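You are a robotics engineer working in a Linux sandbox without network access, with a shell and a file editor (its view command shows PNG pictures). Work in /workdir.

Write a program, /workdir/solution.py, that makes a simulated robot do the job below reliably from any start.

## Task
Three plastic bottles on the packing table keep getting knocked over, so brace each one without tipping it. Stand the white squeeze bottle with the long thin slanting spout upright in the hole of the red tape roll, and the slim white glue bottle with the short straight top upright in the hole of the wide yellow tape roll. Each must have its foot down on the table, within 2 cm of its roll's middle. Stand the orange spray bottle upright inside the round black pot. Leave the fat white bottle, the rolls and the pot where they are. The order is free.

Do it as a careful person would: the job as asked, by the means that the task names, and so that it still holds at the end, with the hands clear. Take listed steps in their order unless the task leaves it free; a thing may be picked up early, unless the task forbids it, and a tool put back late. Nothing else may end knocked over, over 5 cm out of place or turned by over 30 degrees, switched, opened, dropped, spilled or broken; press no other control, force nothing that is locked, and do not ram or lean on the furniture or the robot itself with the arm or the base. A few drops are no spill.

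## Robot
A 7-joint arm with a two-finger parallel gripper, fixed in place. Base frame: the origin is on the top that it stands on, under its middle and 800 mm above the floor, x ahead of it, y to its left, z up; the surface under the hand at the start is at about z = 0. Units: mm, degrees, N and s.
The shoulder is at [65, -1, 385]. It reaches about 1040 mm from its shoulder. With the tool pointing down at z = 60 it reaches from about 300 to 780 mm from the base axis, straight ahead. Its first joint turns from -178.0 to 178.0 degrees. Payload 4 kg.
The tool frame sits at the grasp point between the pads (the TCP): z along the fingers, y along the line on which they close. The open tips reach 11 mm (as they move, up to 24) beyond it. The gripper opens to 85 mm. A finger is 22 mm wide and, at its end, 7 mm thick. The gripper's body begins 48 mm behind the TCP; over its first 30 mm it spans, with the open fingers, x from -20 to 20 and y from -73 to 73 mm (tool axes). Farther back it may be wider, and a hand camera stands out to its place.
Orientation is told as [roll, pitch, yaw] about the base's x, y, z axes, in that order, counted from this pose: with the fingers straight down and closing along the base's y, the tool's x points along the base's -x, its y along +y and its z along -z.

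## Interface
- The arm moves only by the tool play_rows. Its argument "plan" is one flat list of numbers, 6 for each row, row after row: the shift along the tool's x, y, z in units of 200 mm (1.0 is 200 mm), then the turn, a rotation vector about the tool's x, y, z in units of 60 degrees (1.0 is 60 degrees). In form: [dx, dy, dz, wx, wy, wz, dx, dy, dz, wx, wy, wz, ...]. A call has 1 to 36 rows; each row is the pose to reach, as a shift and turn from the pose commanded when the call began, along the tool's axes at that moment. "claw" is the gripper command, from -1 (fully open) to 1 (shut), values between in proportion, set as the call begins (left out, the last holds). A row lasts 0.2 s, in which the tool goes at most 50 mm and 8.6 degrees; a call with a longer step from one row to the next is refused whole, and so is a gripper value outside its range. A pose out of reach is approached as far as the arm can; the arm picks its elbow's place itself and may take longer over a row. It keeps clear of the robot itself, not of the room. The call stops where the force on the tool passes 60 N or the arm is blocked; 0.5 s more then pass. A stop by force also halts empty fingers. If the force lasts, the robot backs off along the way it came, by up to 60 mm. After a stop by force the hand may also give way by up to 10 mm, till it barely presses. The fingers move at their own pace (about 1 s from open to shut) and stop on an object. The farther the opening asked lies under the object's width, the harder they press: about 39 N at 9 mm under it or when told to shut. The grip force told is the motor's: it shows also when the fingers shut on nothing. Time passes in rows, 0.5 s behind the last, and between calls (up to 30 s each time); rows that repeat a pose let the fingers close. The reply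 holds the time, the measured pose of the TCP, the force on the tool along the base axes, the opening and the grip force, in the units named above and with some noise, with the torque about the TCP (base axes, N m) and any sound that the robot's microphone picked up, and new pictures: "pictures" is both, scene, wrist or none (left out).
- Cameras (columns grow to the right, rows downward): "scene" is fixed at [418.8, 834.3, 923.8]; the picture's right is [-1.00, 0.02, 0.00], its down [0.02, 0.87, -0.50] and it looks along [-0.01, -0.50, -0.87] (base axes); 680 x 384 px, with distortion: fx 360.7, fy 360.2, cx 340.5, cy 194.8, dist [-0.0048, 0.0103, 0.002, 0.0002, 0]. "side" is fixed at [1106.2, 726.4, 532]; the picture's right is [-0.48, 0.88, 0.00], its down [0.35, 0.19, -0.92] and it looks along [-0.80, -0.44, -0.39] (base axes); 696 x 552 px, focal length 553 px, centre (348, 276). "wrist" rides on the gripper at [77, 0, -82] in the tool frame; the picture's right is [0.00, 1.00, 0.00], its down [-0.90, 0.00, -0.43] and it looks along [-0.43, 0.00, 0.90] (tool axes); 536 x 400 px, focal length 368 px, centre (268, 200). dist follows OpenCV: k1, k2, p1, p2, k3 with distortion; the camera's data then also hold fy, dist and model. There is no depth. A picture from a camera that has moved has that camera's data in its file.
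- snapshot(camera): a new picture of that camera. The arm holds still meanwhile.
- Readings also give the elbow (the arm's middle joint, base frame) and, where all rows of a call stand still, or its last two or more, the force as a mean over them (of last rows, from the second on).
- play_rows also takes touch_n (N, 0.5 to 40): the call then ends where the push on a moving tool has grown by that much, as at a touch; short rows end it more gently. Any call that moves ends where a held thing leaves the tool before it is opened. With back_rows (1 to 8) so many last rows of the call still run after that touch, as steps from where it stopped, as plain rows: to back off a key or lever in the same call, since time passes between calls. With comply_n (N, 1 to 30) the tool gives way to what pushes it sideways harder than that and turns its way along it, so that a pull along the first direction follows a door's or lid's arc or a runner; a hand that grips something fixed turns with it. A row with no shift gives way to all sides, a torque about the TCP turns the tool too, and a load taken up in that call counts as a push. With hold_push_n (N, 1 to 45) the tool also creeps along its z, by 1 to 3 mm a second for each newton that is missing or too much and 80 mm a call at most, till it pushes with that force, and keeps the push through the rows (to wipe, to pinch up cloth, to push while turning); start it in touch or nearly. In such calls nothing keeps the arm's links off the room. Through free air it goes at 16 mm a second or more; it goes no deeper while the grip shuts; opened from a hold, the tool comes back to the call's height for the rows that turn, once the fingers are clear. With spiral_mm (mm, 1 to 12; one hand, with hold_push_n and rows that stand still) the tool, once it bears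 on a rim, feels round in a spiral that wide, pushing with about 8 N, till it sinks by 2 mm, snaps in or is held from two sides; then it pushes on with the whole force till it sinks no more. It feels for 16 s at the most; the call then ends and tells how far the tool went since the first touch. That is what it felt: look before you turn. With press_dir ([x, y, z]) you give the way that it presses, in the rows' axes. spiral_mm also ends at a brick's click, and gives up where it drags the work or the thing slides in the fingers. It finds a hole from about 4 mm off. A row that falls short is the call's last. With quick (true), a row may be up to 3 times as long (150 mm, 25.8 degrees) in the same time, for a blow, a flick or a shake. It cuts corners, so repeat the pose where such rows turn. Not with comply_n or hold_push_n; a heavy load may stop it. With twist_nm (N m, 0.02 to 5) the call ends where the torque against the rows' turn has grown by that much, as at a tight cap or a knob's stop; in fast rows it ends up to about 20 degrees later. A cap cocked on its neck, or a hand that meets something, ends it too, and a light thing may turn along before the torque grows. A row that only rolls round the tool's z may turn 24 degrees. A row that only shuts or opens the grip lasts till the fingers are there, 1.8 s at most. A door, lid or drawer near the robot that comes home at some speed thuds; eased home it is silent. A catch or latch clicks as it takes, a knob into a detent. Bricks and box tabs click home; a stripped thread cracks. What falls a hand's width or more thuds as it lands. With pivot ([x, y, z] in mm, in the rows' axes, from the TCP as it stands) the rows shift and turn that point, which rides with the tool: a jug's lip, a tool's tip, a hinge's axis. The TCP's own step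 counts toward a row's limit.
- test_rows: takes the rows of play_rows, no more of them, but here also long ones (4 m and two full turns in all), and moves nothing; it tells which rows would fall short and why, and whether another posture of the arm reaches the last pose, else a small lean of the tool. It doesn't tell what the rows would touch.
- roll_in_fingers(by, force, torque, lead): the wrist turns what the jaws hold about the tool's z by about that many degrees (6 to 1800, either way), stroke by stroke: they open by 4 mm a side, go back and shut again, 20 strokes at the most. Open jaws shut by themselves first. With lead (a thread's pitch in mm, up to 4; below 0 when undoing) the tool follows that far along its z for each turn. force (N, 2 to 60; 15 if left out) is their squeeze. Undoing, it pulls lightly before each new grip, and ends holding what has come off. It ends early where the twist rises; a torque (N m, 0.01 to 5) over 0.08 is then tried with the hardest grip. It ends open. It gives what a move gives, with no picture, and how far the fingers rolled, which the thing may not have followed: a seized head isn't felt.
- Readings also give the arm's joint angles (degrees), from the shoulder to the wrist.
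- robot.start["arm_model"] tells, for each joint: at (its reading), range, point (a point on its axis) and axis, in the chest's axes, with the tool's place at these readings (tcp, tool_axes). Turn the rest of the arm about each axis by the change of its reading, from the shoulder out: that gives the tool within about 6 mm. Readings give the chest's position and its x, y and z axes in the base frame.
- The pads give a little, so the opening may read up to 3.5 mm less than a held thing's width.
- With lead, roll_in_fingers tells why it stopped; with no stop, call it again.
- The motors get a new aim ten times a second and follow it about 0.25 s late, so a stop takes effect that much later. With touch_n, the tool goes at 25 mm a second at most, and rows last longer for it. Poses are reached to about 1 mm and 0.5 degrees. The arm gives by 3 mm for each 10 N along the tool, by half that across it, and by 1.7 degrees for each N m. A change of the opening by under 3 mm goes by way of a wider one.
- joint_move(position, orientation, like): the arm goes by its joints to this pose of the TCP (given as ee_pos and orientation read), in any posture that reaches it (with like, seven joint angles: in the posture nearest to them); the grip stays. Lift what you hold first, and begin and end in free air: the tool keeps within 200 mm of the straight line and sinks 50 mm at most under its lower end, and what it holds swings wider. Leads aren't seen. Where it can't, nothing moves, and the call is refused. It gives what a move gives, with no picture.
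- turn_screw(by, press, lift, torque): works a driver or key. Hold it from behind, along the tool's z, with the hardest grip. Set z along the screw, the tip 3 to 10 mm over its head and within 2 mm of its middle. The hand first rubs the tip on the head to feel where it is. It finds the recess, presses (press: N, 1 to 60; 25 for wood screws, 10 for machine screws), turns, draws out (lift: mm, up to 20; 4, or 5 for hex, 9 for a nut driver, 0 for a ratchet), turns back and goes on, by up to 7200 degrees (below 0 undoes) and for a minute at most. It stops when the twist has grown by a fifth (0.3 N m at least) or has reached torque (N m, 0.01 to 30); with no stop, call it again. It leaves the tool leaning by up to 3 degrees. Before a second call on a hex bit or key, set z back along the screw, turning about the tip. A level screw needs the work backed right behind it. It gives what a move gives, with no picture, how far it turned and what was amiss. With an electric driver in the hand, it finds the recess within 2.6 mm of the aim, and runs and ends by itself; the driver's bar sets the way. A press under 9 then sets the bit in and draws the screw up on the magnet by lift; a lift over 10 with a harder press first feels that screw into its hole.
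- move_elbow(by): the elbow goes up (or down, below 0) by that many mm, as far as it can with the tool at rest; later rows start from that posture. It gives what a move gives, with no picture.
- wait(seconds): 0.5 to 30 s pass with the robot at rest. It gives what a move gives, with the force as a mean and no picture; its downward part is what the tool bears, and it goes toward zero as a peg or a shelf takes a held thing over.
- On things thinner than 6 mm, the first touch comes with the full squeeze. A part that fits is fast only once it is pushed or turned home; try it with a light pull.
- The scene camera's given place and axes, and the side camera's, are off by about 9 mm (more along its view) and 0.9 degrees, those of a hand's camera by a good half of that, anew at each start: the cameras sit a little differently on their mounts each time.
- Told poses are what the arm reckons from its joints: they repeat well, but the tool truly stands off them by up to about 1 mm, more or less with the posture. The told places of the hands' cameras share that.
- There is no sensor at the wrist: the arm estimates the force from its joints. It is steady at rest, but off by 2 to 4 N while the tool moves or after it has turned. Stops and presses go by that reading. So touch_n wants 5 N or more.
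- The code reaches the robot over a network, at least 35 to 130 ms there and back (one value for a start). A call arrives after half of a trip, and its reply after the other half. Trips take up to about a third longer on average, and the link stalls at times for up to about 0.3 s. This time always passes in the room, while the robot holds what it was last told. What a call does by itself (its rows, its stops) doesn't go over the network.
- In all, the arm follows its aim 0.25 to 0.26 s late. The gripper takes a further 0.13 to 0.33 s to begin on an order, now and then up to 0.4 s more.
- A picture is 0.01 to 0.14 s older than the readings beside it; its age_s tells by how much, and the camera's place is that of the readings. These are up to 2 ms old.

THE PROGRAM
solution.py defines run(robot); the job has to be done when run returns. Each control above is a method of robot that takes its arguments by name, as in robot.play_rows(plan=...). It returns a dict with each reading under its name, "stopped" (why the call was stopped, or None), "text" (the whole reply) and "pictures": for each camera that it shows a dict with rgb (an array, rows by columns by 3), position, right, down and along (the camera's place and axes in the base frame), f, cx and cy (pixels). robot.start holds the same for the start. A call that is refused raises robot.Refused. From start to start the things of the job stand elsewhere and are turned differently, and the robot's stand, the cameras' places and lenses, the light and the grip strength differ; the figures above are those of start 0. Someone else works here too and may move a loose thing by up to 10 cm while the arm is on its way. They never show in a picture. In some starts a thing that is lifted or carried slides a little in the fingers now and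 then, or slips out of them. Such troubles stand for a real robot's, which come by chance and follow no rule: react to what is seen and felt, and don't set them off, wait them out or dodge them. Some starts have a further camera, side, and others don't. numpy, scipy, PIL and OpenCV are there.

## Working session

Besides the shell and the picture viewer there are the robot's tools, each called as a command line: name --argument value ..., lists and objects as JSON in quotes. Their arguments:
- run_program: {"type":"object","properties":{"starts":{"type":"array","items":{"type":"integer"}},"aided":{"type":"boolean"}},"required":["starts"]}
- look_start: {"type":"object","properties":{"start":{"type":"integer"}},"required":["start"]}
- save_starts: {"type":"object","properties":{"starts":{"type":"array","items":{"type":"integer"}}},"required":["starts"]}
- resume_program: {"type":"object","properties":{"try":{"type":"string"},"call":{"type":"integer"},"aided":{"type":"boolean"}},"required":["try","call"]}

Start 0 reads:
time_s: 0.0
ee_pos: [80.3, 452.8, 307.9]
orientation: [0.0, 0.0, 0.0]
ft_force: [0.0, 0.0, 0.0]
ft_torque: [0.0, 0.0, 0.0]
gripper_width: 85.1
finger_force: 0.0
joint angles: [83.3, 25.1, -5.8, 93.4, 2.8, 61.7, 90.1]
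elbow: [85.8, 176.0, 766.1]
chest position: [0.0, 0.0, 384.8]
chest axes: [[1.0, 0.0002, 0.0], [-0.0002, 1.0, 0.0], [0.0, 0.0, 1.0]]
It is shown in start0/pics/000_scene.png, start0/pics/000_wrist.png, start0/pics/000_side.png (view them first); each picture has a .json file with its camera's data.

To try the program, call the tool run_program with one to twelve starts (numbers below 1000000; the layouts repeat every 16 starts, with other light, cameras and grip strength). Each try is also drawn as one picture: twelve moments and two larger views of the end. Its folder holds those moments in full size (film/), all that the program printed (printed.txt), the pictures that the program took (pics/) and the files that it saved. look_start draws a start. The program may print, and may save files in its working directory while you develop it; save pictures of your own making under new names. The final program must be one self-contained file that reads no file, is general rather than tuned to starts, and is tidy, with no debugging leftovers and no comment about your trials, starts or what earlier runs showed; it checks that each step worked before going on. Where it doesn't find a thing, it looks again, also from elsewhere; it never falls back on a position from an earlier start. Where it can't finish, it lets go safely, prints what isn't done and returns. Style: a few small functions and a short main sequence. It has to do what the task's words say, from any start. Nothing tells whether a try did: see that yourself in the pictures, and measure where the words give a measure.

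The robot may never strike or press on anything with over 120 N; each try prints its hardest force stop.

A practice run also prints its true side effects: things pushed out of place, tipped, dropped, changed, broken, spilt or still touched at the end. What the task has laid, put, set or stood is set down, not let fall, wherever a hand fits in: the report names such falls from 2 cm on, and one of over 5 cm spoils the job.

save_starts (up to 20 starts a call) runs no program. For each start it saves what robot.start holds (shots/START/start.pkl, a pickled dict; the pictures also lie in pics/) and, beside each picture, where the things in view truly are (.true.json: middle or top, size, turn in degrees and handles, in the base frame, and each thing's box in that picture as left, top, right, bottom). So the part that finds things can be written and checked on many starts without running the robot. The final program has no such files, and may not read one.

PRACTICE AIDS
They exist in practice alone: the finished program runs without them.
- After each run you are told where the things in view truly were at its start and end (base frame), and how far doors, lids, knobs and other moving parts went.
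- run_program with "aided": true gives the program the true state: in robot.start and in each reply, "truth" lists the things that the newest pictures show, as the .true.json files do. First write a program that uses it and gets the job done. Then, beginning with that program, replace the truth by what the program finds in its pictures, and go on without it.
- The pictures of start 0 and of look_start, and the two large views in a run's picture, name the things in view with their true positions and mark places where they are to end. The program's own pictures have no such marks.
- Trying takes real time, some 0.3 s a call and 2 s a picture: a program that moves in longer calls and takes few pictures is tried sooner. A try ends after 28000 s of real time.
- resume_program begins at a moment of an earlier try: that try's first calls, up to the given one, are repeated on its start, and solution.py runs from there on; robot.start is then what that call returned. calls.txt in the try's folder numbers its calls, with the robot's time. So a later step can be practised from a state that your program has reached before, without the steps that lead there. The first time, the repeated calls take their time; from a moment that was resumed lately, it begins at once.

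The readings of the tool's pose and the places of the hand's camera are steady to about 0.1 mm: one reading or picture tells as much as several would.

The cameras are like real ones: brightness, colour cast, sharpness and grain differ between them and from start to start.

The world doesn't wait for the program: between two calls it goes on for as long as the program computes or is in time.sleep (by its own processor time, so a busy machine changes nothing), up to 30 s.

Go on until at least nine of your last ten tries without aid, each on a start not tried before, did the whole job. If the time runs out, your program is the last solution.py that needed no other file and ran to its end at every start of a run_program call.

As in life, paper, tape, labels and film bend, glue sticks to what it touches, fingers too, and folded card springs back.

```bash
cd /workdir; ls -laR . | head -50; cat start0/pics/*.json; nproc; python -c "import cv2,scipy,numpy,sys;print(cv2.__version__,scipy.__version__,numpy.__version__,sys.version)"
```

```text
.:
total 16
drwxr-xr-x  4 agent agent 4096 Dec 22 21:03 .
drwxr-xr-x 22 root  root  4096 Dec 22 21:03 ..
drwxr-xr-x  2 agent agent 4096 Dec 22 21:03 pics
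drwxr-xr-x  3 agent agent 4096 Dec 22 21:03 start0

./pics:
total 8
drwxr-xr-x 2 agent agent 4096 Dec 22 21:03 .
drwxr-xr-x 4 agent agent 4096 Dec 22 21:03 ..

./start0:
total 12
drwxr-xr-x 3 agent agent 4096 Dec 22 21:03 .
drwxr-xr-x 4 agent agent 4096 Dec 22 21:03 ..
drwxr-xr-x 2 agent agent 4096 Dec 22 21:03 pics

./start0/pics:
total 1304
drwxr-xr-x 2 agent agent   4096 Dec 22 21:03 .
drwxr-xr-x 3 agent agent   4096 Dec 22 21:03 ..
-rw-r--r-- 1 agent agent    272 Jan  1  1970 000_scene.json
-rw-r--r-- 1 agent agent 400895 Jan  1  1970 000_scene.png
-rw-r--r-- 1 agent agent    196 Jan  1  1970 000_side.json
-rw-r--r-- 1 agent agent 639900 Jan  1  1970 000_side.png
-rw-r--r-- 1 agent agent    188 Jan  1  1970 000_wrist.json
-rw-r--r-- 1 agent agent 268287 Jan  1  1970 000_wrist.png
{"position": [418.8, 834.3, 923.8], "right": [-0.9997, 0.0248, 0.0], "down": [0.0215, 0.8676, -0.4969], "along": [-0.0123, -0.4967, -0.8678], "f": 360.7, "cx": 340.5, "cy": 194.8, "fy": 360.2, "dist": [-0.0048, 0.0103, 0.002, 0.0002, 0], "model": "radial", "age_s": 0.084}{"position": [1106.2, 726.4, 532.0], "right": [-0.4827, 0.8758, 0.0], "down": [0.3455, 0.1904, -0.9189], "along": [-0.8048, -0.4436, -0.3945], "f": 553.2, "cx": 348.0, "cy": 276.0, "age_s": 0.047}{"position": [1.9, 452.1, 388.5], "right": [0.0003, 1.0, -0.0022], "down": [0.903, 0.0007, 0.4296], "along": [0.4296, -0.002, -0.903], "f": 368.4, "cx": 268.0, "cy": 200.0, "age_s": 0.046}2
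4.12.0 1.16.1 2.3.5 3.13.15 (main, Aug  5 2026, 12:25:43) [GCC 15.3.0]
```

View /workdir/start0/pics/000_scene.png

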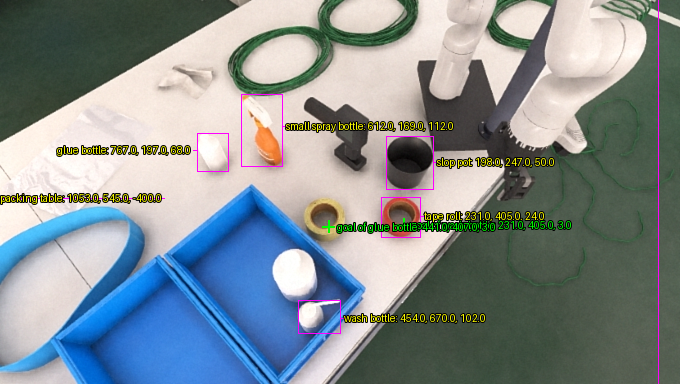

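View /workdir/start0/pics/000_wrist.png

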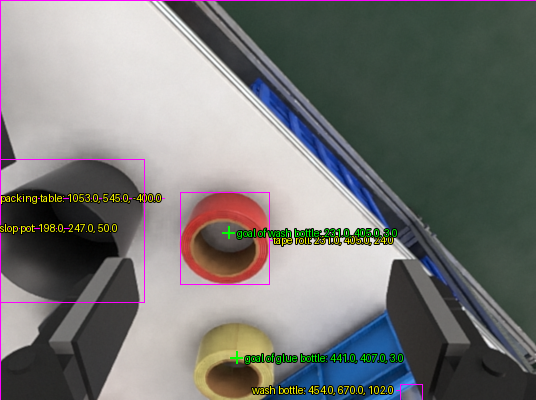

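View /workdir/start0/pics/000_side.png

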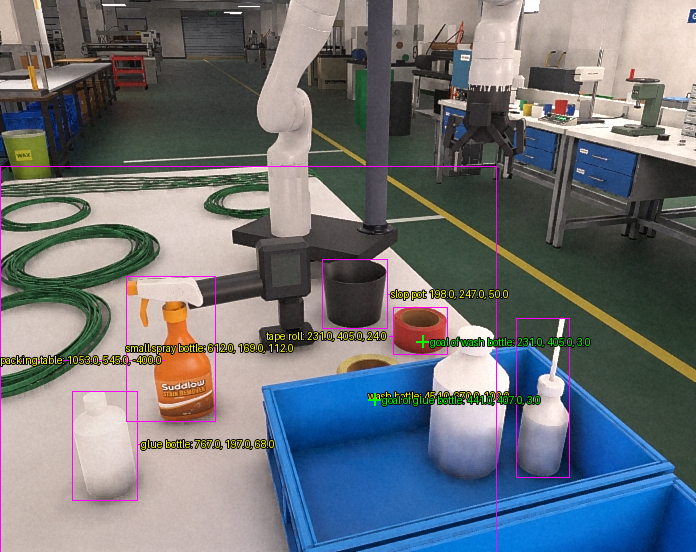

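save_starts --starts '[0,1,2,3,4,5,6,7,8,9,10,11,12,13,14,15,16,17,18,19]'

```text
shots/0: start.pkl, pics/000_scene.true.json, pics/000_wrist.true.json, pics/000_side.true.json
shots/1: start.pkl, pics/000_scene.true.json, pics/000_wrist.true.json, pics/000_side.true.json
shots/2: start.pkl, pics/000_scene.true.json, pics/000_wrist.true.json, pics/000_side.true.json
shots/3: start.pkl, pics/000_scene.true.json, pics/000_wrist.true.json, pics/000_side.true.json
shots/4: start.pkl, pics/000_scene.true.json, pics/000_wrist.true.json, pics/000_side.true.json
shots/5: start.pkl, pics/000_scene.true.json, pics/000_wrist.true.json, pics/000_side.true.json
shots/6: start.pkl, pics/000_scene.true.json, pics/000_wrist.true.json, pics/000_side.true.json
shots/7: start.pkl, pics/000_scene.true.json, pics/000_wrist.true.json, pics/000_side.true.json
shots/8: start.pkl, pics/000_scene.true.json, pics/000_wrist.true.json, pics/000_side.true.json
shots/9: start.pkl, pics/000_scene.true.json, pics/000_wrist.true.json, pics/000_side.true.json
shots/10: start.pkl, pics/000_scene.true.json, pics/000_wrist.true.json, pics/000_side.true.json
shots/11: start.pkl, pics/000_scene.true.json, pics/000_wrist.true.json, pics/000_side.true.json
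shots/12: start.pkl, pics/000_scene.true.json, pics/000_wrist.true.json, pics/000_side.true.json
shots/13: start.pkl, pics/000_scene.true.json, pics/000_wrist.true.json, pics/000_side.true.json
shots/14: start.pkl, pics/000_scene.true.json, pics/000_wrist.true.json, pics/000_side.true.json
shots/15: start.pkl, pics/000_scene.true.json, pics/000_wrist.true.json, pics/000_side.true.json
shots/16: start.pkl, pics/000_scene.true.json, pics/000_wrist.true.json, pics/000_side.true.json
shots/17: start.pkl, pics/000_scene.true.json, pics/000_wrist.true.json, pics/000_side.true.json
shots/18: start.pkl, pics/000_scene.true.json, pics/000_wrist.true.json, pics/000_side.true.json
shots/19: start.pkl, pics/000_scene.true.json, pics/000_wrist.true.json, pics/000_side.true.json
```

```bash
cd /workdir; ls shots/0/pics; for c in scene wrist side; do cat shots/0/pics/000_$c.true.json; echo; done; python -c "
import pickle
d=pickle.load(open('shots/0/start.pkl','rb'))
for k,v in d.items():
    if k=='pictures':
        for c,p in v.items(): print(c,{a:(b if a!='rgb' else (b.shape,b.dtype)) for a,b in p.items()})
    else: print(k,repr(v))
"
```

```text
000_scene.json
000_scene.png
000_scene.true.json
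000_side.json
000_side.png
000_side.true.json
000_wrist.json
000_wrist.png
000_wrist.true.json
{"time_s": 0.0, "things": [{"name": "wash bottle", "centre": [454.0, 670.0, 102.0], "size": [96.0, 56.0, 188.0], "yaw": 5.0, "tilt": 0, "foot_top_z": [8.0, 196.0], "box": [298, 300, 340, 333]}, {"name": "packing table", "centre": [1053.0, 545.0, -400.0], "size": [4652.0, 1239.0, 800.0], "yaw": -135.0, "tilt": 0, "foot_top_z": [-800.0, 0.0], "box": [-11, -2, 658, 394]}, {"name": "glue bottle", "centre": [767.0, 197.0, 68.0], "size": [60.0, 60.0, 135.0], "yaw": 61.0, "tilt": 0, "foot_top_z": [0.0, 135.0], "box": [197, 133, 228, 171]}, {"name": "small spray bottle", "centre": [612.0, 169.0, 112.0], "size": [99.0, 52.0, 225.0], "yaw": 133.0, "tilt": 0, "foot_top_z": [0.0, 225.0], "box": [241, 94, 282, 166]}, {"name": "tape roll", "centre": [231.0, 405.0, 24.0], "size": [100.0, 100.0, 48.0], "yaw": -135.0, "tilt": 0, "foot_top_z": [0.0, 48.0], "box": [381, 197, 420, 237]}, {"name": "slop pot", "centre": [198.0, 247.0, 50.0], "size": [130.0, 127.0, 100.0], "yaw": -120.0, "tilt": 0, "foot_top_z": [0.0, 100.0], "box": [386, 136, 433, 189]}]}
{"time_s": 0.0, "things": [{"name": "wash bottle", "centre": [454.0, 670.0, 102.0], "size": [96.0, 56.0, 188.0], "yaw": 5.0, "tilt": 0, "foot_top_z": [8.0, 196.0], "box": [400, 384, 422, 400]}, {"name": "packing table", "centre": [1053.0, 545.0, -400.0], "size": [4652.0, 1239.0, 800.0], "yaw": -135.0, "tilt": 0, "foot_top_z": [-800.0, 0.0], "box": [0, 0, 536, 400]}, {"name": "glue bottle", "centre": [767.0, 197.0, 68.0], "size": [60.0, 60.0, 135.0], "yaw": 61.0, "tilt": 0, "foot_top_z": [0.0, 135.0]}, {"name": "small spray bottle", "centre": [612.0, 169.0, 112.0], "size": [99.0, 52.0, 225.0], "yaw": 133.0, "tilt": 0, "foot_top_z": [0.0, 225.0]}, {"name":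 "tape roll", "centre": [231.0, 405.0, 24.0], "size": [100.0, 100.0, 48.0], "yaw": -135.0, "tilt": 0, "foot_top_z": [0.0, 48.0], "box": [180, 192, 269, 284]}, {"name": "slop pot", "centre": [198.0, 247.0, 50.0], "size": [130.0, 127.0, 100.0], "yaw": -120.0, "tilt": 0, "foot_top_z": [0.0, 100.0], "box": [0, 159, 144, 302]}]}
{"time_s": 0.0, "things": [{"name": "wash bottle", "centre": [454.0, 670.0, 102.0], "size": [96.0, 56.0, 188.0], "yaw": 5.0, "tilt": 0, "foot_top_z": [8.0, 196.0], "box": [516, 318, 569, 477]}, {"name": "packing table", "centre": [1053.0, 545.0, -400.0], "size": [4652.0, 1239.0, 800.0], "yaw": -135.0, "tilt": 0, "foot_top_z": [-800.0, 0.0], "box": [0, 166, 496, 552]}, {"name": "glue bottle", "centre": [767.0, 197.0, 68.0], "size": [60.0, 60.0, 135.0], "yaw": 61.0, "tilt": 0, "foot_top_z": [0.0, 135.0], "box": [72, 391, 137, 500]}, {"name": "small spray bottle", "centre": [612.0, 169.0, 112.0], "size": [99.0, 52.0, 225.0], "yaw": 133.0, "tilt": 0, "foot_top_z": [0.0, 225.0], "box": [126, 276, 215, 421]}, {"name": "tape roll", "centre": [231.0, 405.0, 24.0], "size": [100.0, 100.0, 48.0], "yaw": -135.0, "tilt": 0, "foot_top_z": [0.0, 48.0], "box": [393, 307, 447, 354]}, {"name": "slop pot", "centre": [198.0, 247.0, 50.0], "size": [130.0, 127.0, 100.0], "yaw": -120.0, "tilt": 0, "foot_top_z": [0.0, 100.0], "box": [322, 259, 387, 328]}]}
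stopped None
text 'time_s: 0.0\nee_pos: [80.3, 452.8, 307.9]\norientation: [0.0, 0.0, 0.0]\nft_force: [0.0, 0.0, 0.0]\nft_torque: [0.0, 0.0, 0.0]\ngripper_width: 85.1\nfinger_force: 0.0\njoint angles: [83.3, 25.1, -5.8, 93.4, 2.8, 61.7, 90.1]\nelbow: [85.8, 176.0, 766.1]\nchest position: [0.0, 0.0, 384.8]\nchest axes: [[1.0, 0.0002, 0.0], [-0.0002, 1.0, 0.0], [0.0, 0.0, 1.0]]'
time_s 0.0
ee_pos [80.3, 452.8, 307.9]
orientation [0.0, 0.0, 0.0]
ft_force [0.0, 0.0, 0.0]
ft_torque [0.0, 0.0, 0.0]
gripper_width 85.1
finger_force 0.0
joint angles [83.3, 25.1, -5.8, 93.4, 2.8, 61.7, 90.1]
elbow [85.8, 176.0, 766.1]
chest position [0.0, 0.0, 384.8]
chest axes [[1.0, 0.0002, 0.0], [-0.0002, 1.0, 0.0], [0.0, 0.0, 1.0]]
scene {'position': array([418.8, 834.3, 923.8]), 'right': array([-0.9997,  0.0248,  0.    ]), 'down': array([ 0.0215,  0.8676, -0.4969]), 'along': array([-0.0123, -0.4967, -0.8678]), 'f': 360.7, 'cx': 340.5, 'cy': 194.8, 'fy': 360.2, 'dist': array([-0.0048,  0.0103,  0.002 ,  0.0002,  0.    ]), 'model': 'radial', 'age_s': 0.084, 'rgb': ((384, 680, 3), dtype('uint8'))}
wrist {'position': array([  1.9, 452.1, 388.5]), 'right': array([ 3.0e-04,  1.0e+00, -2.2e-03]), 'down': array([9.030e-01, 7.000e-04, 4.296e-01]), 'along': array([ 0.4296, -0.002 , -0.903 ]), 'f': 368.4, 'cx': 268.0, 'cy': 200.0, 'age_s': 0.046, 'rgb': ((400, 536, 3), dtype('uint8'))}
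side {'position': array([1106.2,  726.4,  532. ]), 'right': array([-0.4827,  0.8758,  0.    ]), 'down': array([ 0.3455,  0.1904, -0.9189]), 'along': array([-0.8048, -0.4436, -0.3945]), 'f': 553.2, 'cx': 348.0, 'cy': 276.0, 'age_s': 0.047, 'rgb': ((552, 696, 3), dtype('uint8'))}
arm_model {'at': [83.27, 25.06, -5.81, 93.4, 2.79, 61.7, 90.11], 'range': [[-175.0, 175.0], [-126.0, 126.0], [-175.0, 175.0], [2.0, 145.0], [-175.0, 175.0], [-117.0, 117.0], [-175.0, 175.0]], 'point': [[60.0, 0.0, -128.3], [65.3, -0.6, 0.0], [82.1, 87.1, 190.6], [86.2, 175.8, 381.4], [80.3, 359.4, 282.8], [80.3, 452.7, 232.6], [80.2, 452.6, 65.1]], 'axis': [[0.0, 0.0, 1.0], [-0.9931, 0.1172, 0.0], [-0.0496, -0.4207, -0.9058], [-0.9988, 0.0256, 0.0429], [-0.0022, -0.8803, 0.4745], [-1.0, 0.0025, 0.0], [0.0, 0.0004, 1.0]], 'slides': [False, False, False, False, False, False, False], 'tcp': [80.2, 452.6, -76.9], 'tool_axes': [[-1.0, 0.0006, 0.0], [0.0006, 1.0, -0.0004], [0.0, -0.0004, -1.0]]}
```

```bash
cd /workdir; mkdir -p dev v; cat > dev/mont.py <<'E'
import cv2,numpy as np,sys
def mont(ims,cols,out,scale=1,labels=None):
    ims=[cv2.imread(i) if isinstance(i,str) else i for i in ims]
    ims=[cv2.resize(i,None,fx=scale,fy=scale,interpolation=cv2.INTER_AREA if scale<1 else cv2.INTER_CUBIC) for i in ims]
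    h=max(i.shape[0] for i in ims);w=max(i.shape[1] for i in ims)
    R=(len(ims)+cols-1)//cols
    M=np.zeros((R*h,cols*w,3),np.uint8)
    for k,i in enumerate(ims):
        i=i.copy()
        if i.ndim==2:i=cv2.cvtColor(i,cv2.COLOR_GRAY2BGR)
        if labels: cv2.putText(i,str(labels[k]),(3,16),0,0.55,(0,0,255),2)
        M[k//cols*h:k//cols*h+i.shape[0],k%cols*w:k%cols*w+i.shape[1]]=i
    cv2.imwrite(out,M)
E
python -c "
import sys;sys.path.insert(0,'dev')
from mont import *
mont([f'shots/{i}/pics/000_scene.png' for i in range(8)],2,'v/a.png',labels=range(8))
mont([f'shots/{i}/pics/000_scene.png' for i in range(8,16)],2,'v/b.png',labels=range(8,16))
mont([f'shots/{i}/pics/000_side.png' for i in range(0,9)],3,'v/c.png',0.9,labels=range(0,9))
"
```

```text
(no output)
```

View /workdir/v/a.png

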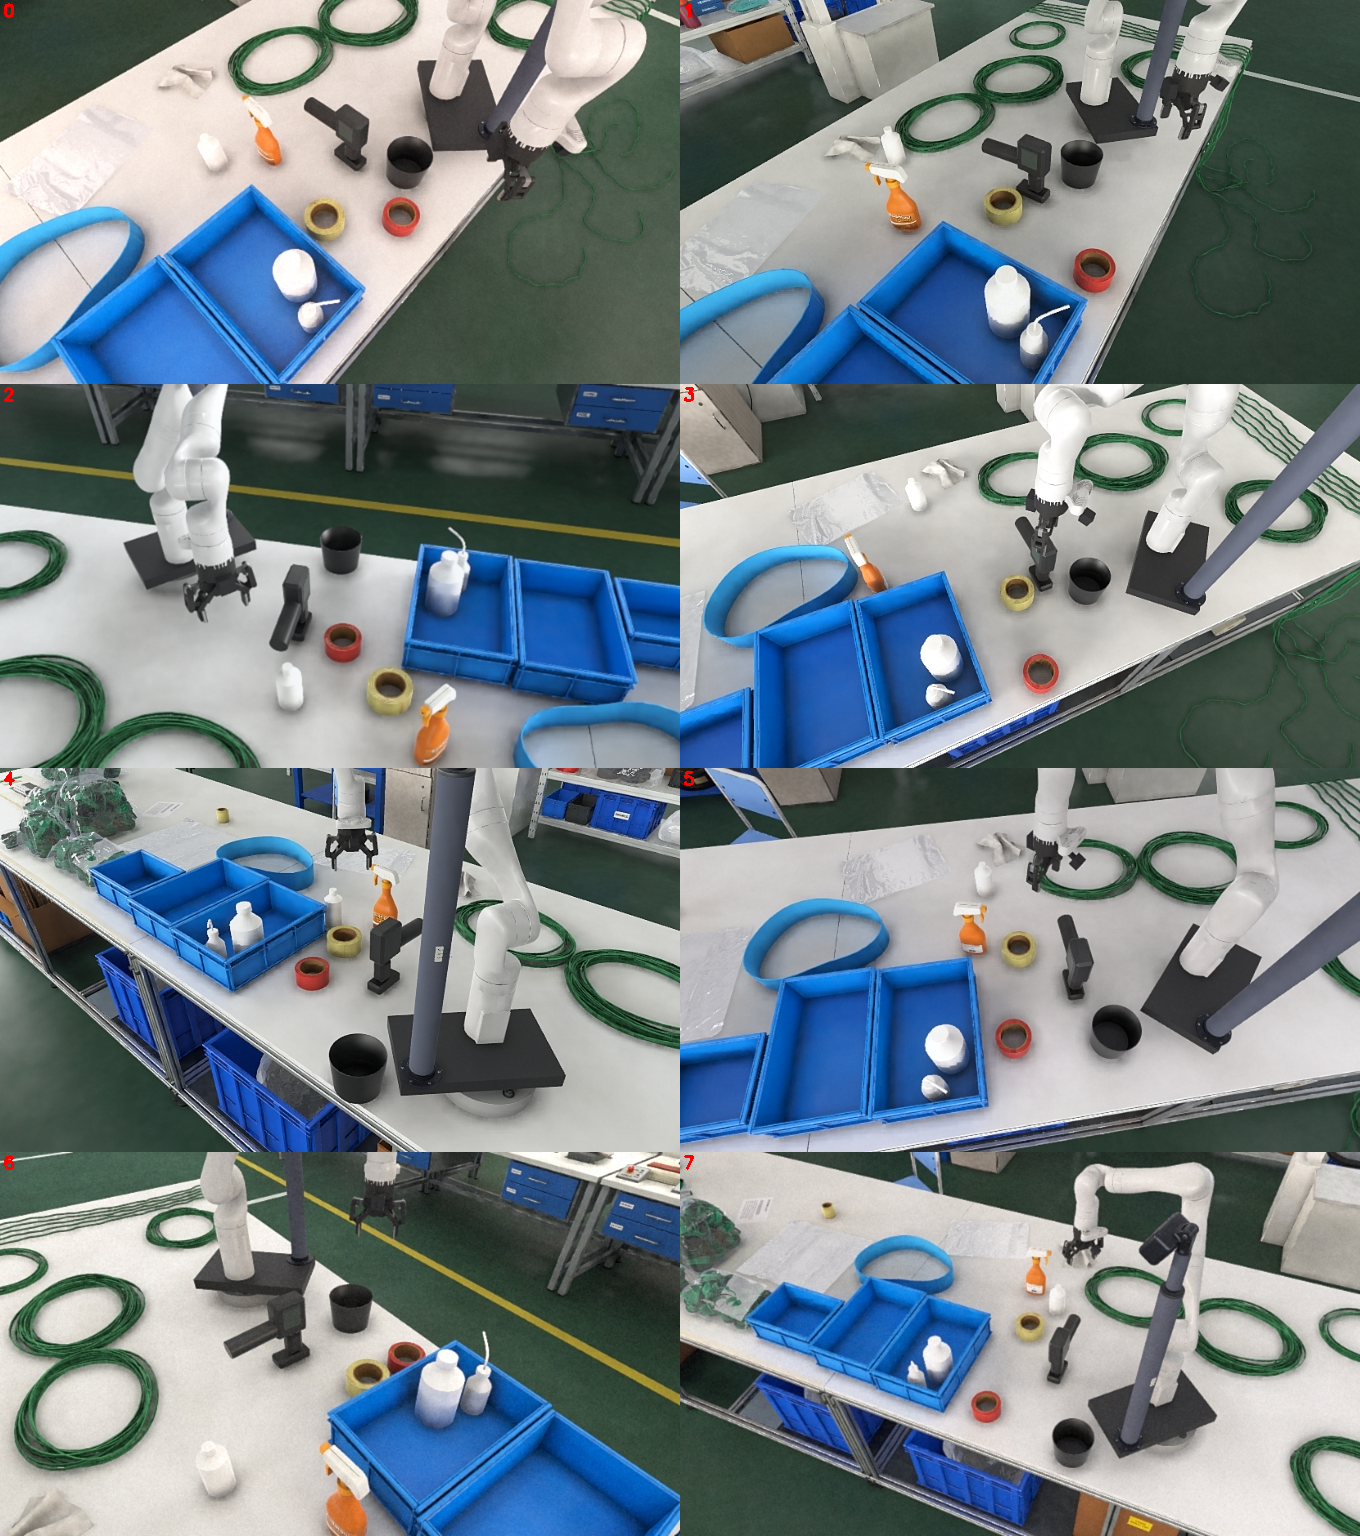

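View /workdir/v/b.png

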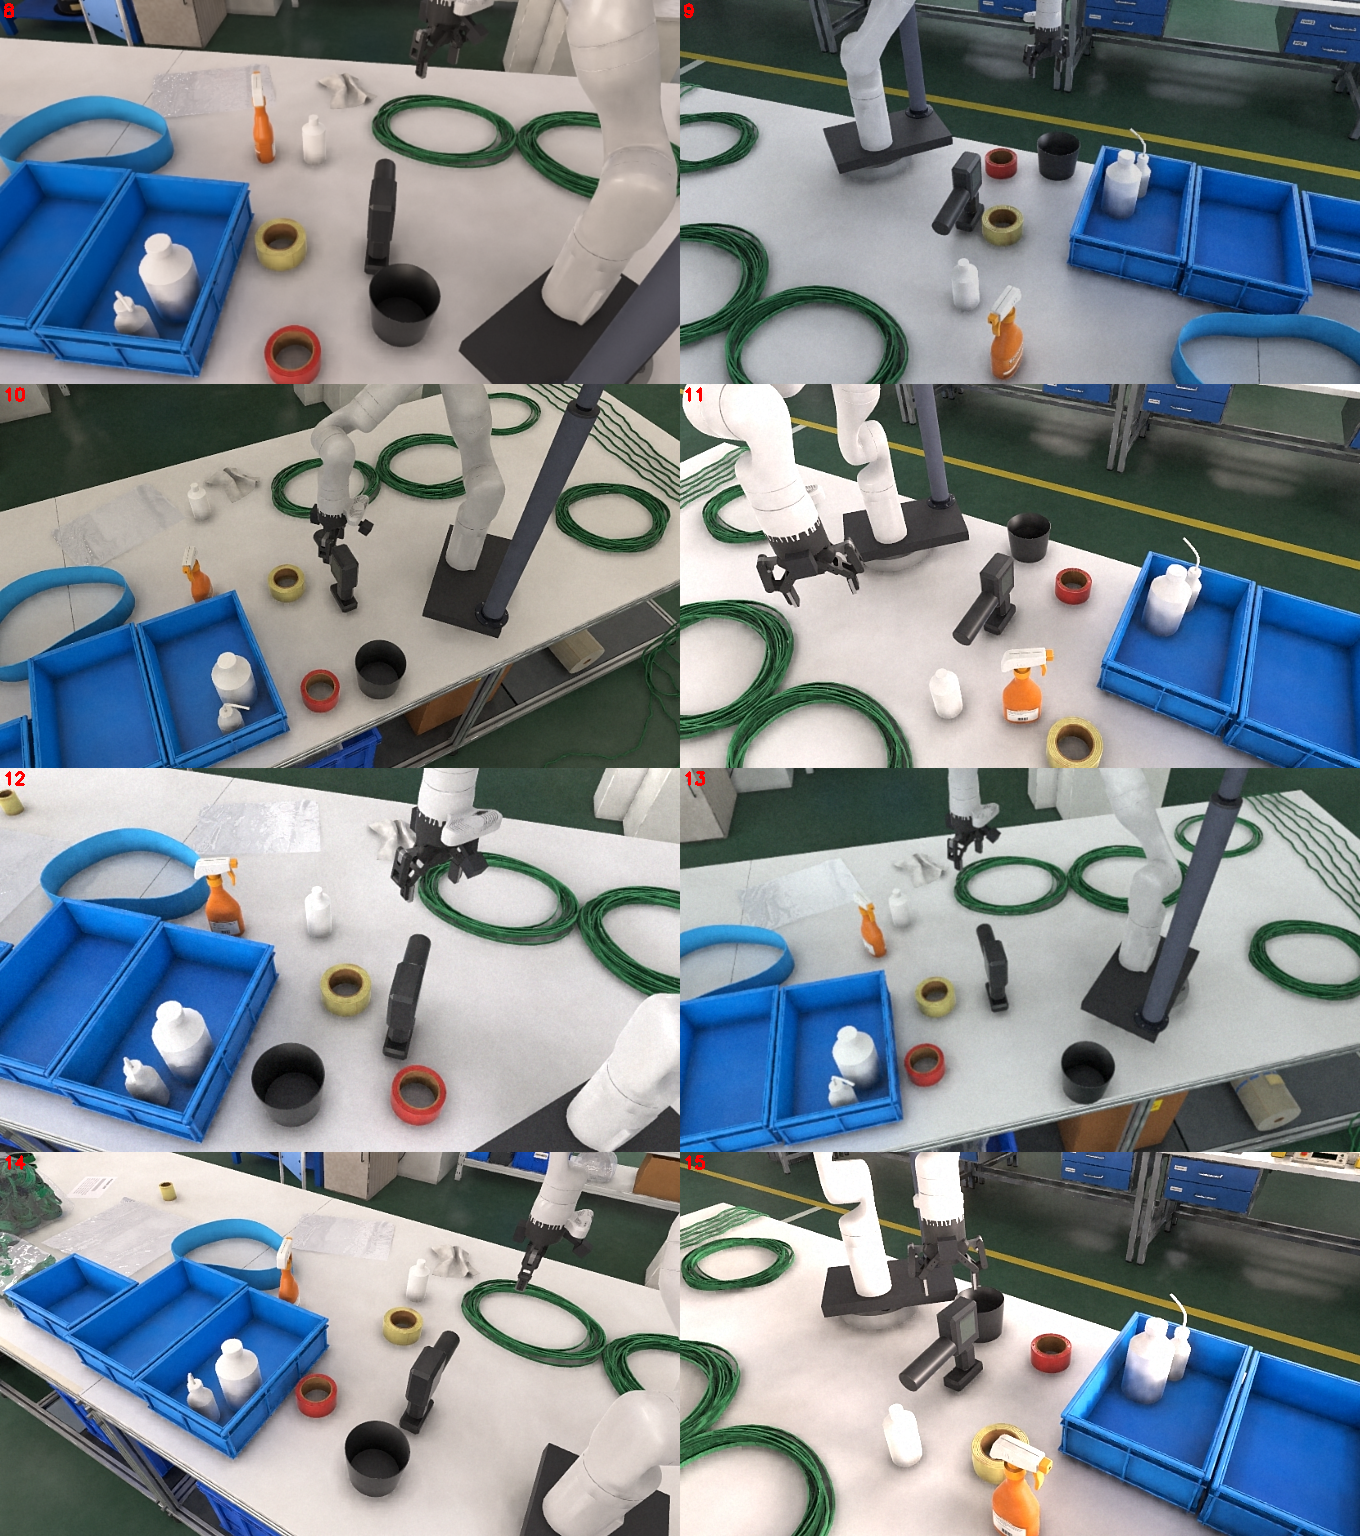

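View /workdir/v/c.png

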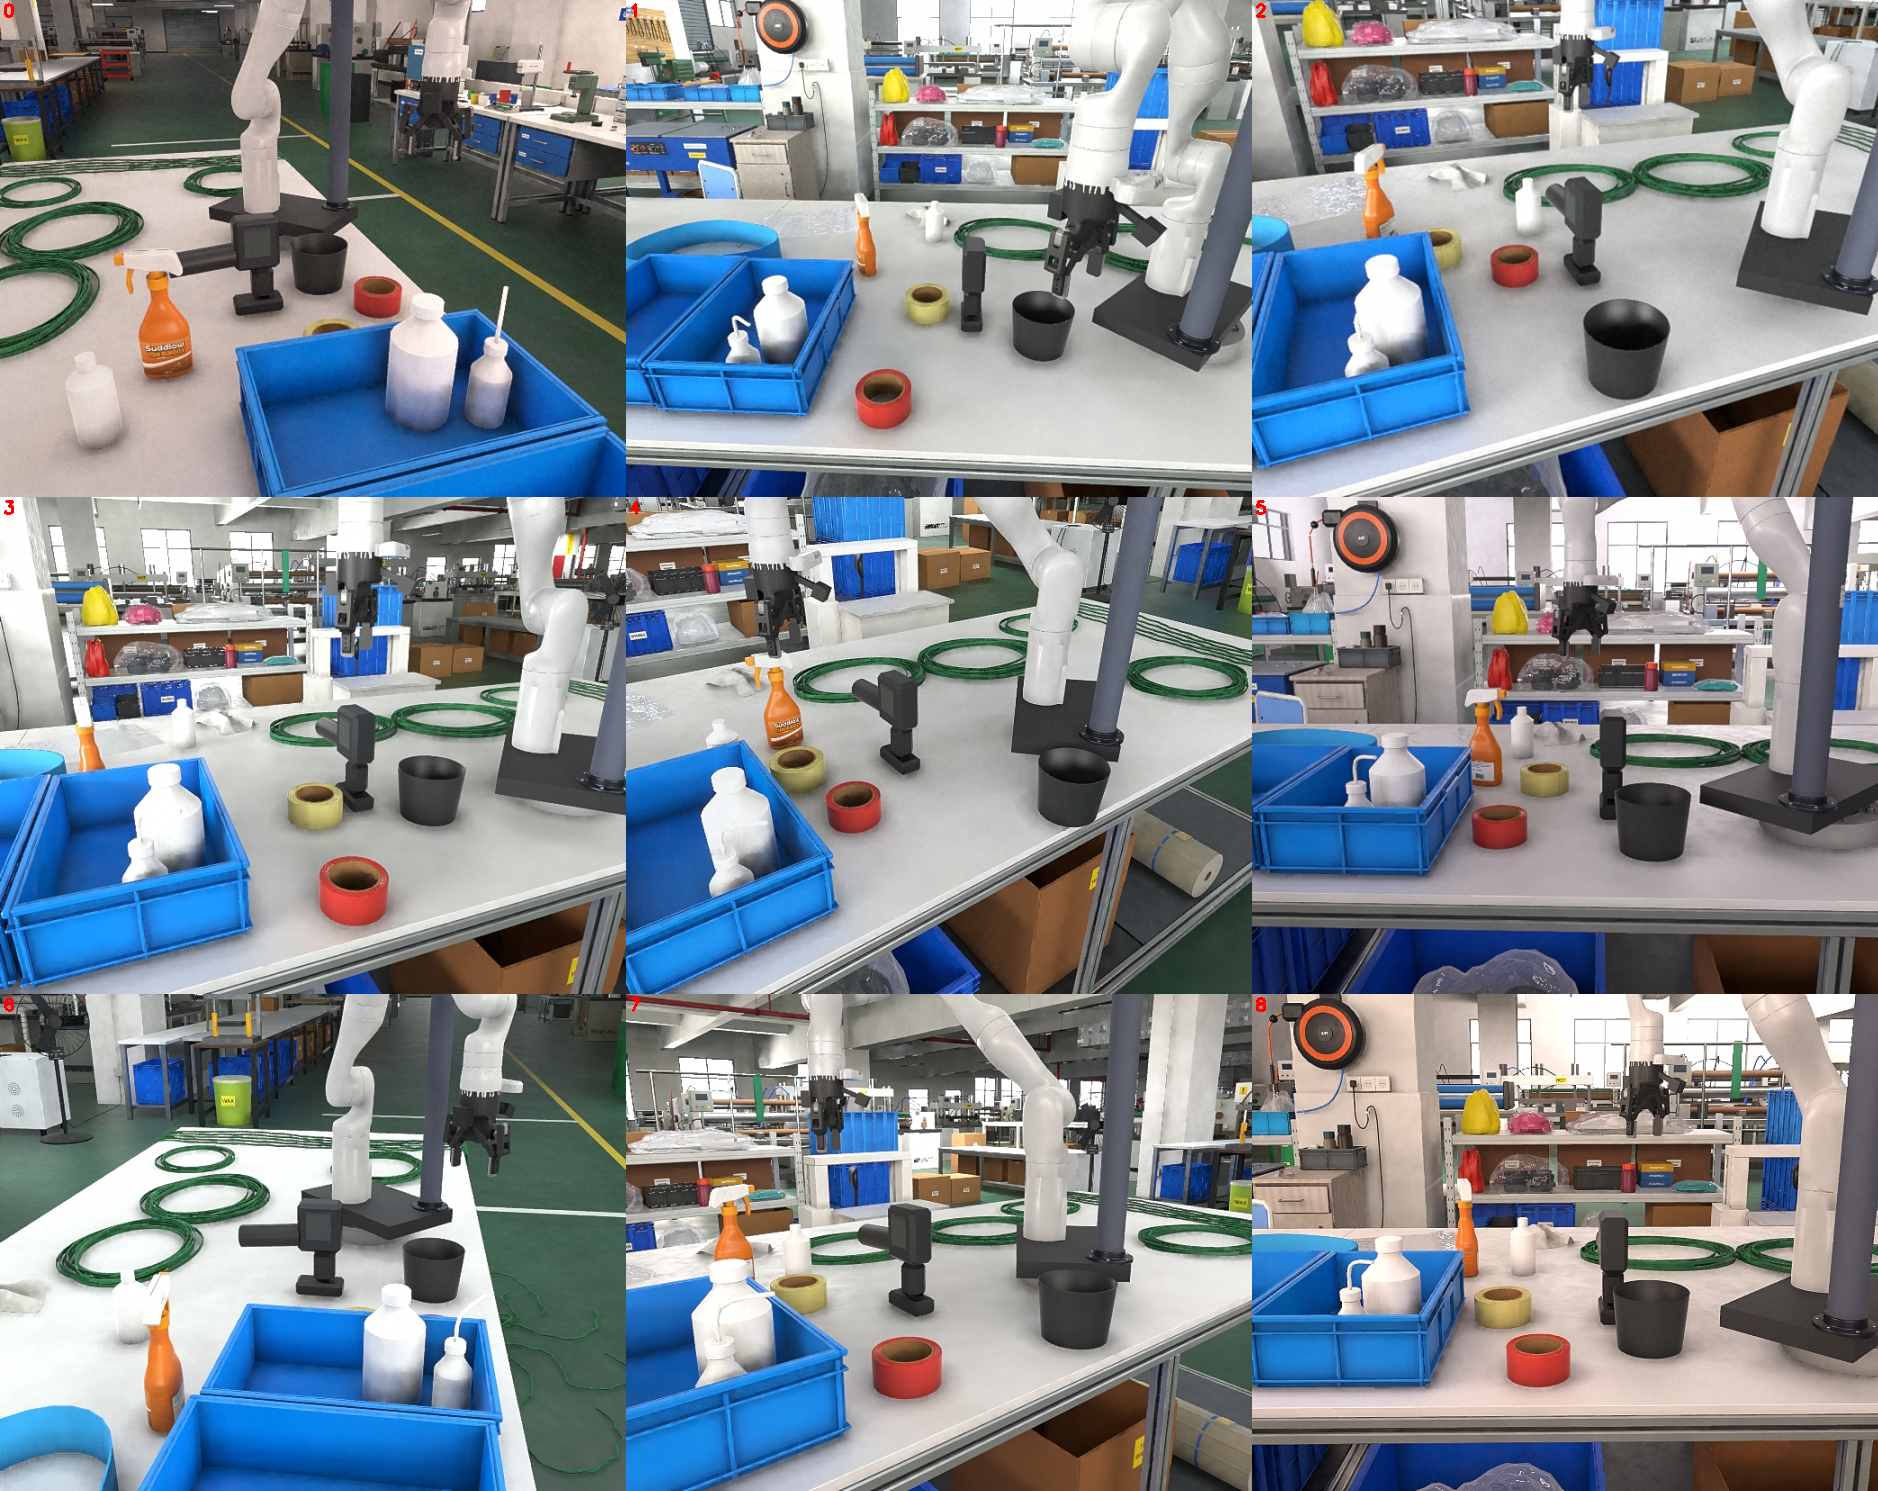

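```bash
cd /workdir; python -c "
import pickle,json,numpy as np
for s in range(20):
    d=pickle.load(open(f'shots/{s}/start.pkl','rb'))
    T={}
    for c in d['pictures']:
        for t in json.load(open(f'shots/{s}/pics/000_{c}.true.json'))['things']: T[t['name']]=t
    print(s,d['ee_pos'],d['orientation'],d['joint angles'],d['chest position'],{c:(p['rgb'].shape[:2],p['f'],p.get('model')) for c,p in d['pictures'].items()}, d['pictures']['scene']['position'])
    for n,t in T.items(): print('    ',n,t['centre'],t['size'],t['yaw'],t['foot_top_z'],'r=%d'%np.hypot(*t['centre'][:2]))
"
```

```text
0 [80.3, 452.8, 307.9] [0.0, 0.0, 0.0] [83.3, 25.1, -5.8, 93.4, 2.8, 61.7, 90.1] [0.0, 0.0, 384.8] {'scene': ((384, 680), 360.7, 'radial'), 'wrist': ((400, 536), 368.4, None), 'side': ((552, 696), 553.2, None)} [418.8 834.3 923.8]
     wash bottle [454.0, 670.0, 102.0] [96.0, 56.0, 188.0] 5.0 [8.0, 196.0] r=809
     packing table [1053.0, 545.0, -400.0] [4652.0, 1239.0, 800.0] -135.0 [-800.0, 0.0] r=1185
     glue bottle [767.0, 197.0, 68.0] [60.0, 60.0, 135.0] 61.0 [0.0, 135.0] r=791
     small spray bottle [612.0, 169.0, 112.0] [99.0, 52.0, 225.0] 133.0 [0.0, 225.0] r=634
     tape roll [231.0, 405.0, 24.0] [100.0, 100.0, 48.0] -135.0 [0.0, 48.0] r=466
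     slop pot [198.0, 247.0, 50.0] [130.0, 127.0, 100.0] -120.0 [0.0, 100.0] r=316
1 [45.3, 454.8, 296.6] [0.0, 0.0, 0.0] [87.0, 26.2, -6.8, 94.0, 3.4, 60.1, 85.2] [0.1, 0.1, 384.9] {'scene': ((384, 680), 369.6, 'radial'), 'wrist': ((400, 536), 368.4, None), 'side': ((552, 696), 473.2, None)} [ 551.4 1109.7  808.4]
     wash bottle [454.0, 812.0, 102.0] [96.0, 56.0, 188.0] 5.0 [8.0, 196.0] r=930
     packing table [1053.0, 686.0, -400.0] [4652.0, 1239.0, 800.0] -135.0 [-800.0, 0.0] r=1256
     glue bottle [774.0, 79.0, 68.0] [60.0, 60.0, 135.0] 125.0 [0.0, 135.0] r=778
     small spray bottle [747.0, 372.0, 112.0] [99.0, 52.0, 225.0] 159.0 [0.0, 225.0] r=834
     slop pot [199.0, 286.0, 50.0] [130.0, 127.0, 100.0] -98.0 [0.0, 100.0] r=348
     hand coder [404.0, 289.0, 103.0] [50.0, 222.0, 205.0] -135.0 [0.0, 205.0] r=496
     tape roll [279.0, 646.0, 24.0] [100.0, 100.0, 48.0] -135.0 [0.0, 48.0] r=703
2 [546.4, -36.9, 302.2] [0.0, 0.0, 0.0] [24.4, 34.8, 47.6, 88.3, -26.9, 68.9, -152.1] [-0.1, 0.0, 384.7] {'scene': ((384, 680), 514.5, 'radial'), 'wrist': ((400, 536), 368.4, None), 'side': ((552, 696), 558.7, None)} [1311.4 -249.7 1057.2]
     wash bottle [524.0, 670.0, 102.0] [96.0, 56.0, 188.0] 5.0 [8.0, 196.0] r=850
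     packing table [1124.0, 545.0, -400.0] [4652.0, 1239.0, 800.0] -135.0 [-800.0, 0.0] r=1249
     glue bottle [630.0, 55.0, 68.0] [60.0, 60.0, 135.0] 156.0 [0.0, 135.0] r=632
     small spray bottle [920.0, 243.0, 112.0] [99.0, 52.0, 225.0] 101.0 [0.0, 225.0] r=951
     hand coder [474.0, 148.0, 103.0] [50.0, 222.0, 205.0] -135.0 [0.0, 205.0] r=496
     coiled green belt [665.0, -269.0, 10.0] [400.0, 320.0, 20.0] -135.0 [0.0, 20.0] r=717
     tape roll [556.0, 254.0, 24.0] [100.0, 100.0, 48.0] -135.0 [0.0, 48.0] r=611
3 [369.0, 309.4, 339.4] [0.1, 0.1, 0.0] [41.6, 21.1, -4.4, 93.1, 1.6, 65.8, 133.6] [0.0, -0.1, 384.9] {'scene': ((384, 680), 329.3, 'radial'), 'wrist': ((400, 536), 368.4, None), 'side': ((552, 696), 519.1, None)} [251.7 800.5 949.4]
     wash bottle [489.0, 705.0, 102.0] [96.0, 56.0, 188.0] 5.0 [8.0, 196.0] r=857
     packing table [1089.0, 580.0, -400.0] [4652.0, 1239.0, 800.0] -135.0 [-800.0, 0.0] r=1233
     glue bottle [958.0, 80.0, 68.0] [60.0, 60.0, 135.0] -149.0 [0.0, 135.0] r=961
     small spray bottle [891.0, 454.0, 112.0] [99.0, 52.0, 225.0] 143.0 [0.0, 225.0] r=999
     slop pot [242.0, 211.0, 50.0] [130.0, 127.0, 100.0] -116.0 [0.0, 100.0] r=321
     hand coder [439.0, 183.0, 103.0] [50.0, 222.0, 205.0] -135.0 [0.0, 205.0] r=475
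     roll of packing tape [445.0, 318.0, 25.0] [110.0, 110.0, 50.0] -135.0 [0.0, 50.0] r=546
     tape roll [285.0, 540.0, 24.0] [100.0, 100.0, 48.0] -135.0 [0.0, 48.0] r=610
     alcohol bottle [544.0, 615.0, 103.0] [94.0, 94.0, 190.0] -135.0 [8.0, 198.0] r=821
4 [552.4, 267.1, 284.8] [0.0, 0.0, 0.0] [18.3, 41.2, -19.3, 71.4, 13.4, 69.6, 142.2] [0.0, 0.1, 384.8] {'scene': ((384, 680), 514.5, 'radial'), 'wrist': ((400, 536), 368.4, None), 'side': ((552, 696), 563.5, None)} [-769.1  380.3  940.6]
     wash bottle [454.0, 670.0, 102.0] [96.0, 56.0, 188.0] 5.0 [8.0, 196.0] r=809
     packing table [1053.0, 545.0, -400.0] [4652.0, 1239.0, 800.0] -135.0 [-800.0, 0.0] r=1185
     glue bottle [692.0, 316.0, 68.0] [60.0, 60.0, 135.0] -173.0 [0.0, 135.0] r=760
     small spray bottle [651.0, 156.0, 112.0] [99.0, 52.0, 225.0] -131.0 [0.0, 225.0] r=669Traceback (most recent call last):
  File "<string>", line 9, in <module>
    for n,t in T.items(): print('    ',n,t['centre'],t['size'],t['yaw'],t['foot_top_z'],'r=%d'%np.hypot(*t['centre'][:2]))
                                                     ~^^^^^^^^
KeyError: 'size'
```

```bash
cd /workdir; python -c "
import pickle,json,numpy as np
for s in range(4,20):
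    d=pickle.load(open(f'shots/{s}/start.pkl','rb'))
    T={}
    for c in d['pictures']:
        for t in json.load(open(f'shots/{s}/pics/000_{c}.true.json'))['things']: T[t['name']]=t
    print(s,d['ee_pos'],d['orientation'],d['joint angles'],list(d['pictures']), d['pictures']['scene']['position'],d['pictures']['wrist']['f'])
    print('    ','; '.join('%s %s %s'%(n,[int(x) for x in t['centre'][:2]],t.get('yaw')) if 'size' in t else str(t) for n,t in T.items()))
"
```

```text
4 [552.4, 267.1, 284.8] [0.0, 0.0, 0.0] [18.3, 41.2, -19.3, 71.4, 13.4, 69.6, 142.2] ['scene', 'wrist', 'side'] [-769.1  380.3  940.6] 368.4
     wash bottle [454, 670] 5.0; packing table [1053, 545] -135.0; glue bottle [692, 316] -173.0; small spray bottle [651, 156] -131.0; {'name': 'small spray bottle trigger', 'centre': [671.0, 179.0, 180.0], 'handles': [[675.0, 184.0, 175.0]], 'moves': 'turns', 'axis': [-0.76, 0.65, 0.0], 'pivot': [668.0, 176.0, 203.0], 'now': -0.0, 'shut_open': [0.0, 20.0], 'box': [142, 188, 150, 211]}; roll of packing tape [553, 290] -135.0; hand coder [404, 148] -135.0; tape roll [399, 393] -135.0; alcohol bottle [509, 580] -135.0; sorting tray [583, 576] -135.0
5 [497.6, 149.7, 305.6] [0.1, 0.0, 0.0] [-8.2, 32.6, -42.5, 90.9, 23.4, 65.7, 140.5] ['scene', 'wrist', 'side'] [150.  725.1 996.5] 368.4Traceback (most recent call last):
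  File "<string>", line 9, in <module>
    print('    ','; '.join('%s %s %s'%(n,[int(x) for x in t['centre'][:2]],t.get('yaw')) if 'size' in t else str(t) for n,t in T.items()))
                 ~~~~~~~~~^^^^^^^^^^^^^^^^^^^^^^^^^^^^^^^^^^^^^^^^^^^^^^^^^^^^^^^^^^^^^^^^^^^^^^^^^^^^^^^^^^^^^^^^^^^^^^^^^^^^^^^^^^^^^^^
  File "<string>", line 9, in <genexpr>
    print('    ','; '.join('%s %s %s'%(n,[int(x) for x in t['centre'][:2]],t.get('yaw')) if 'size' in t else str(t) for n,t in T.items()))
                                                          ~^^^^^^^^^^
KeyError: 'centre'
```

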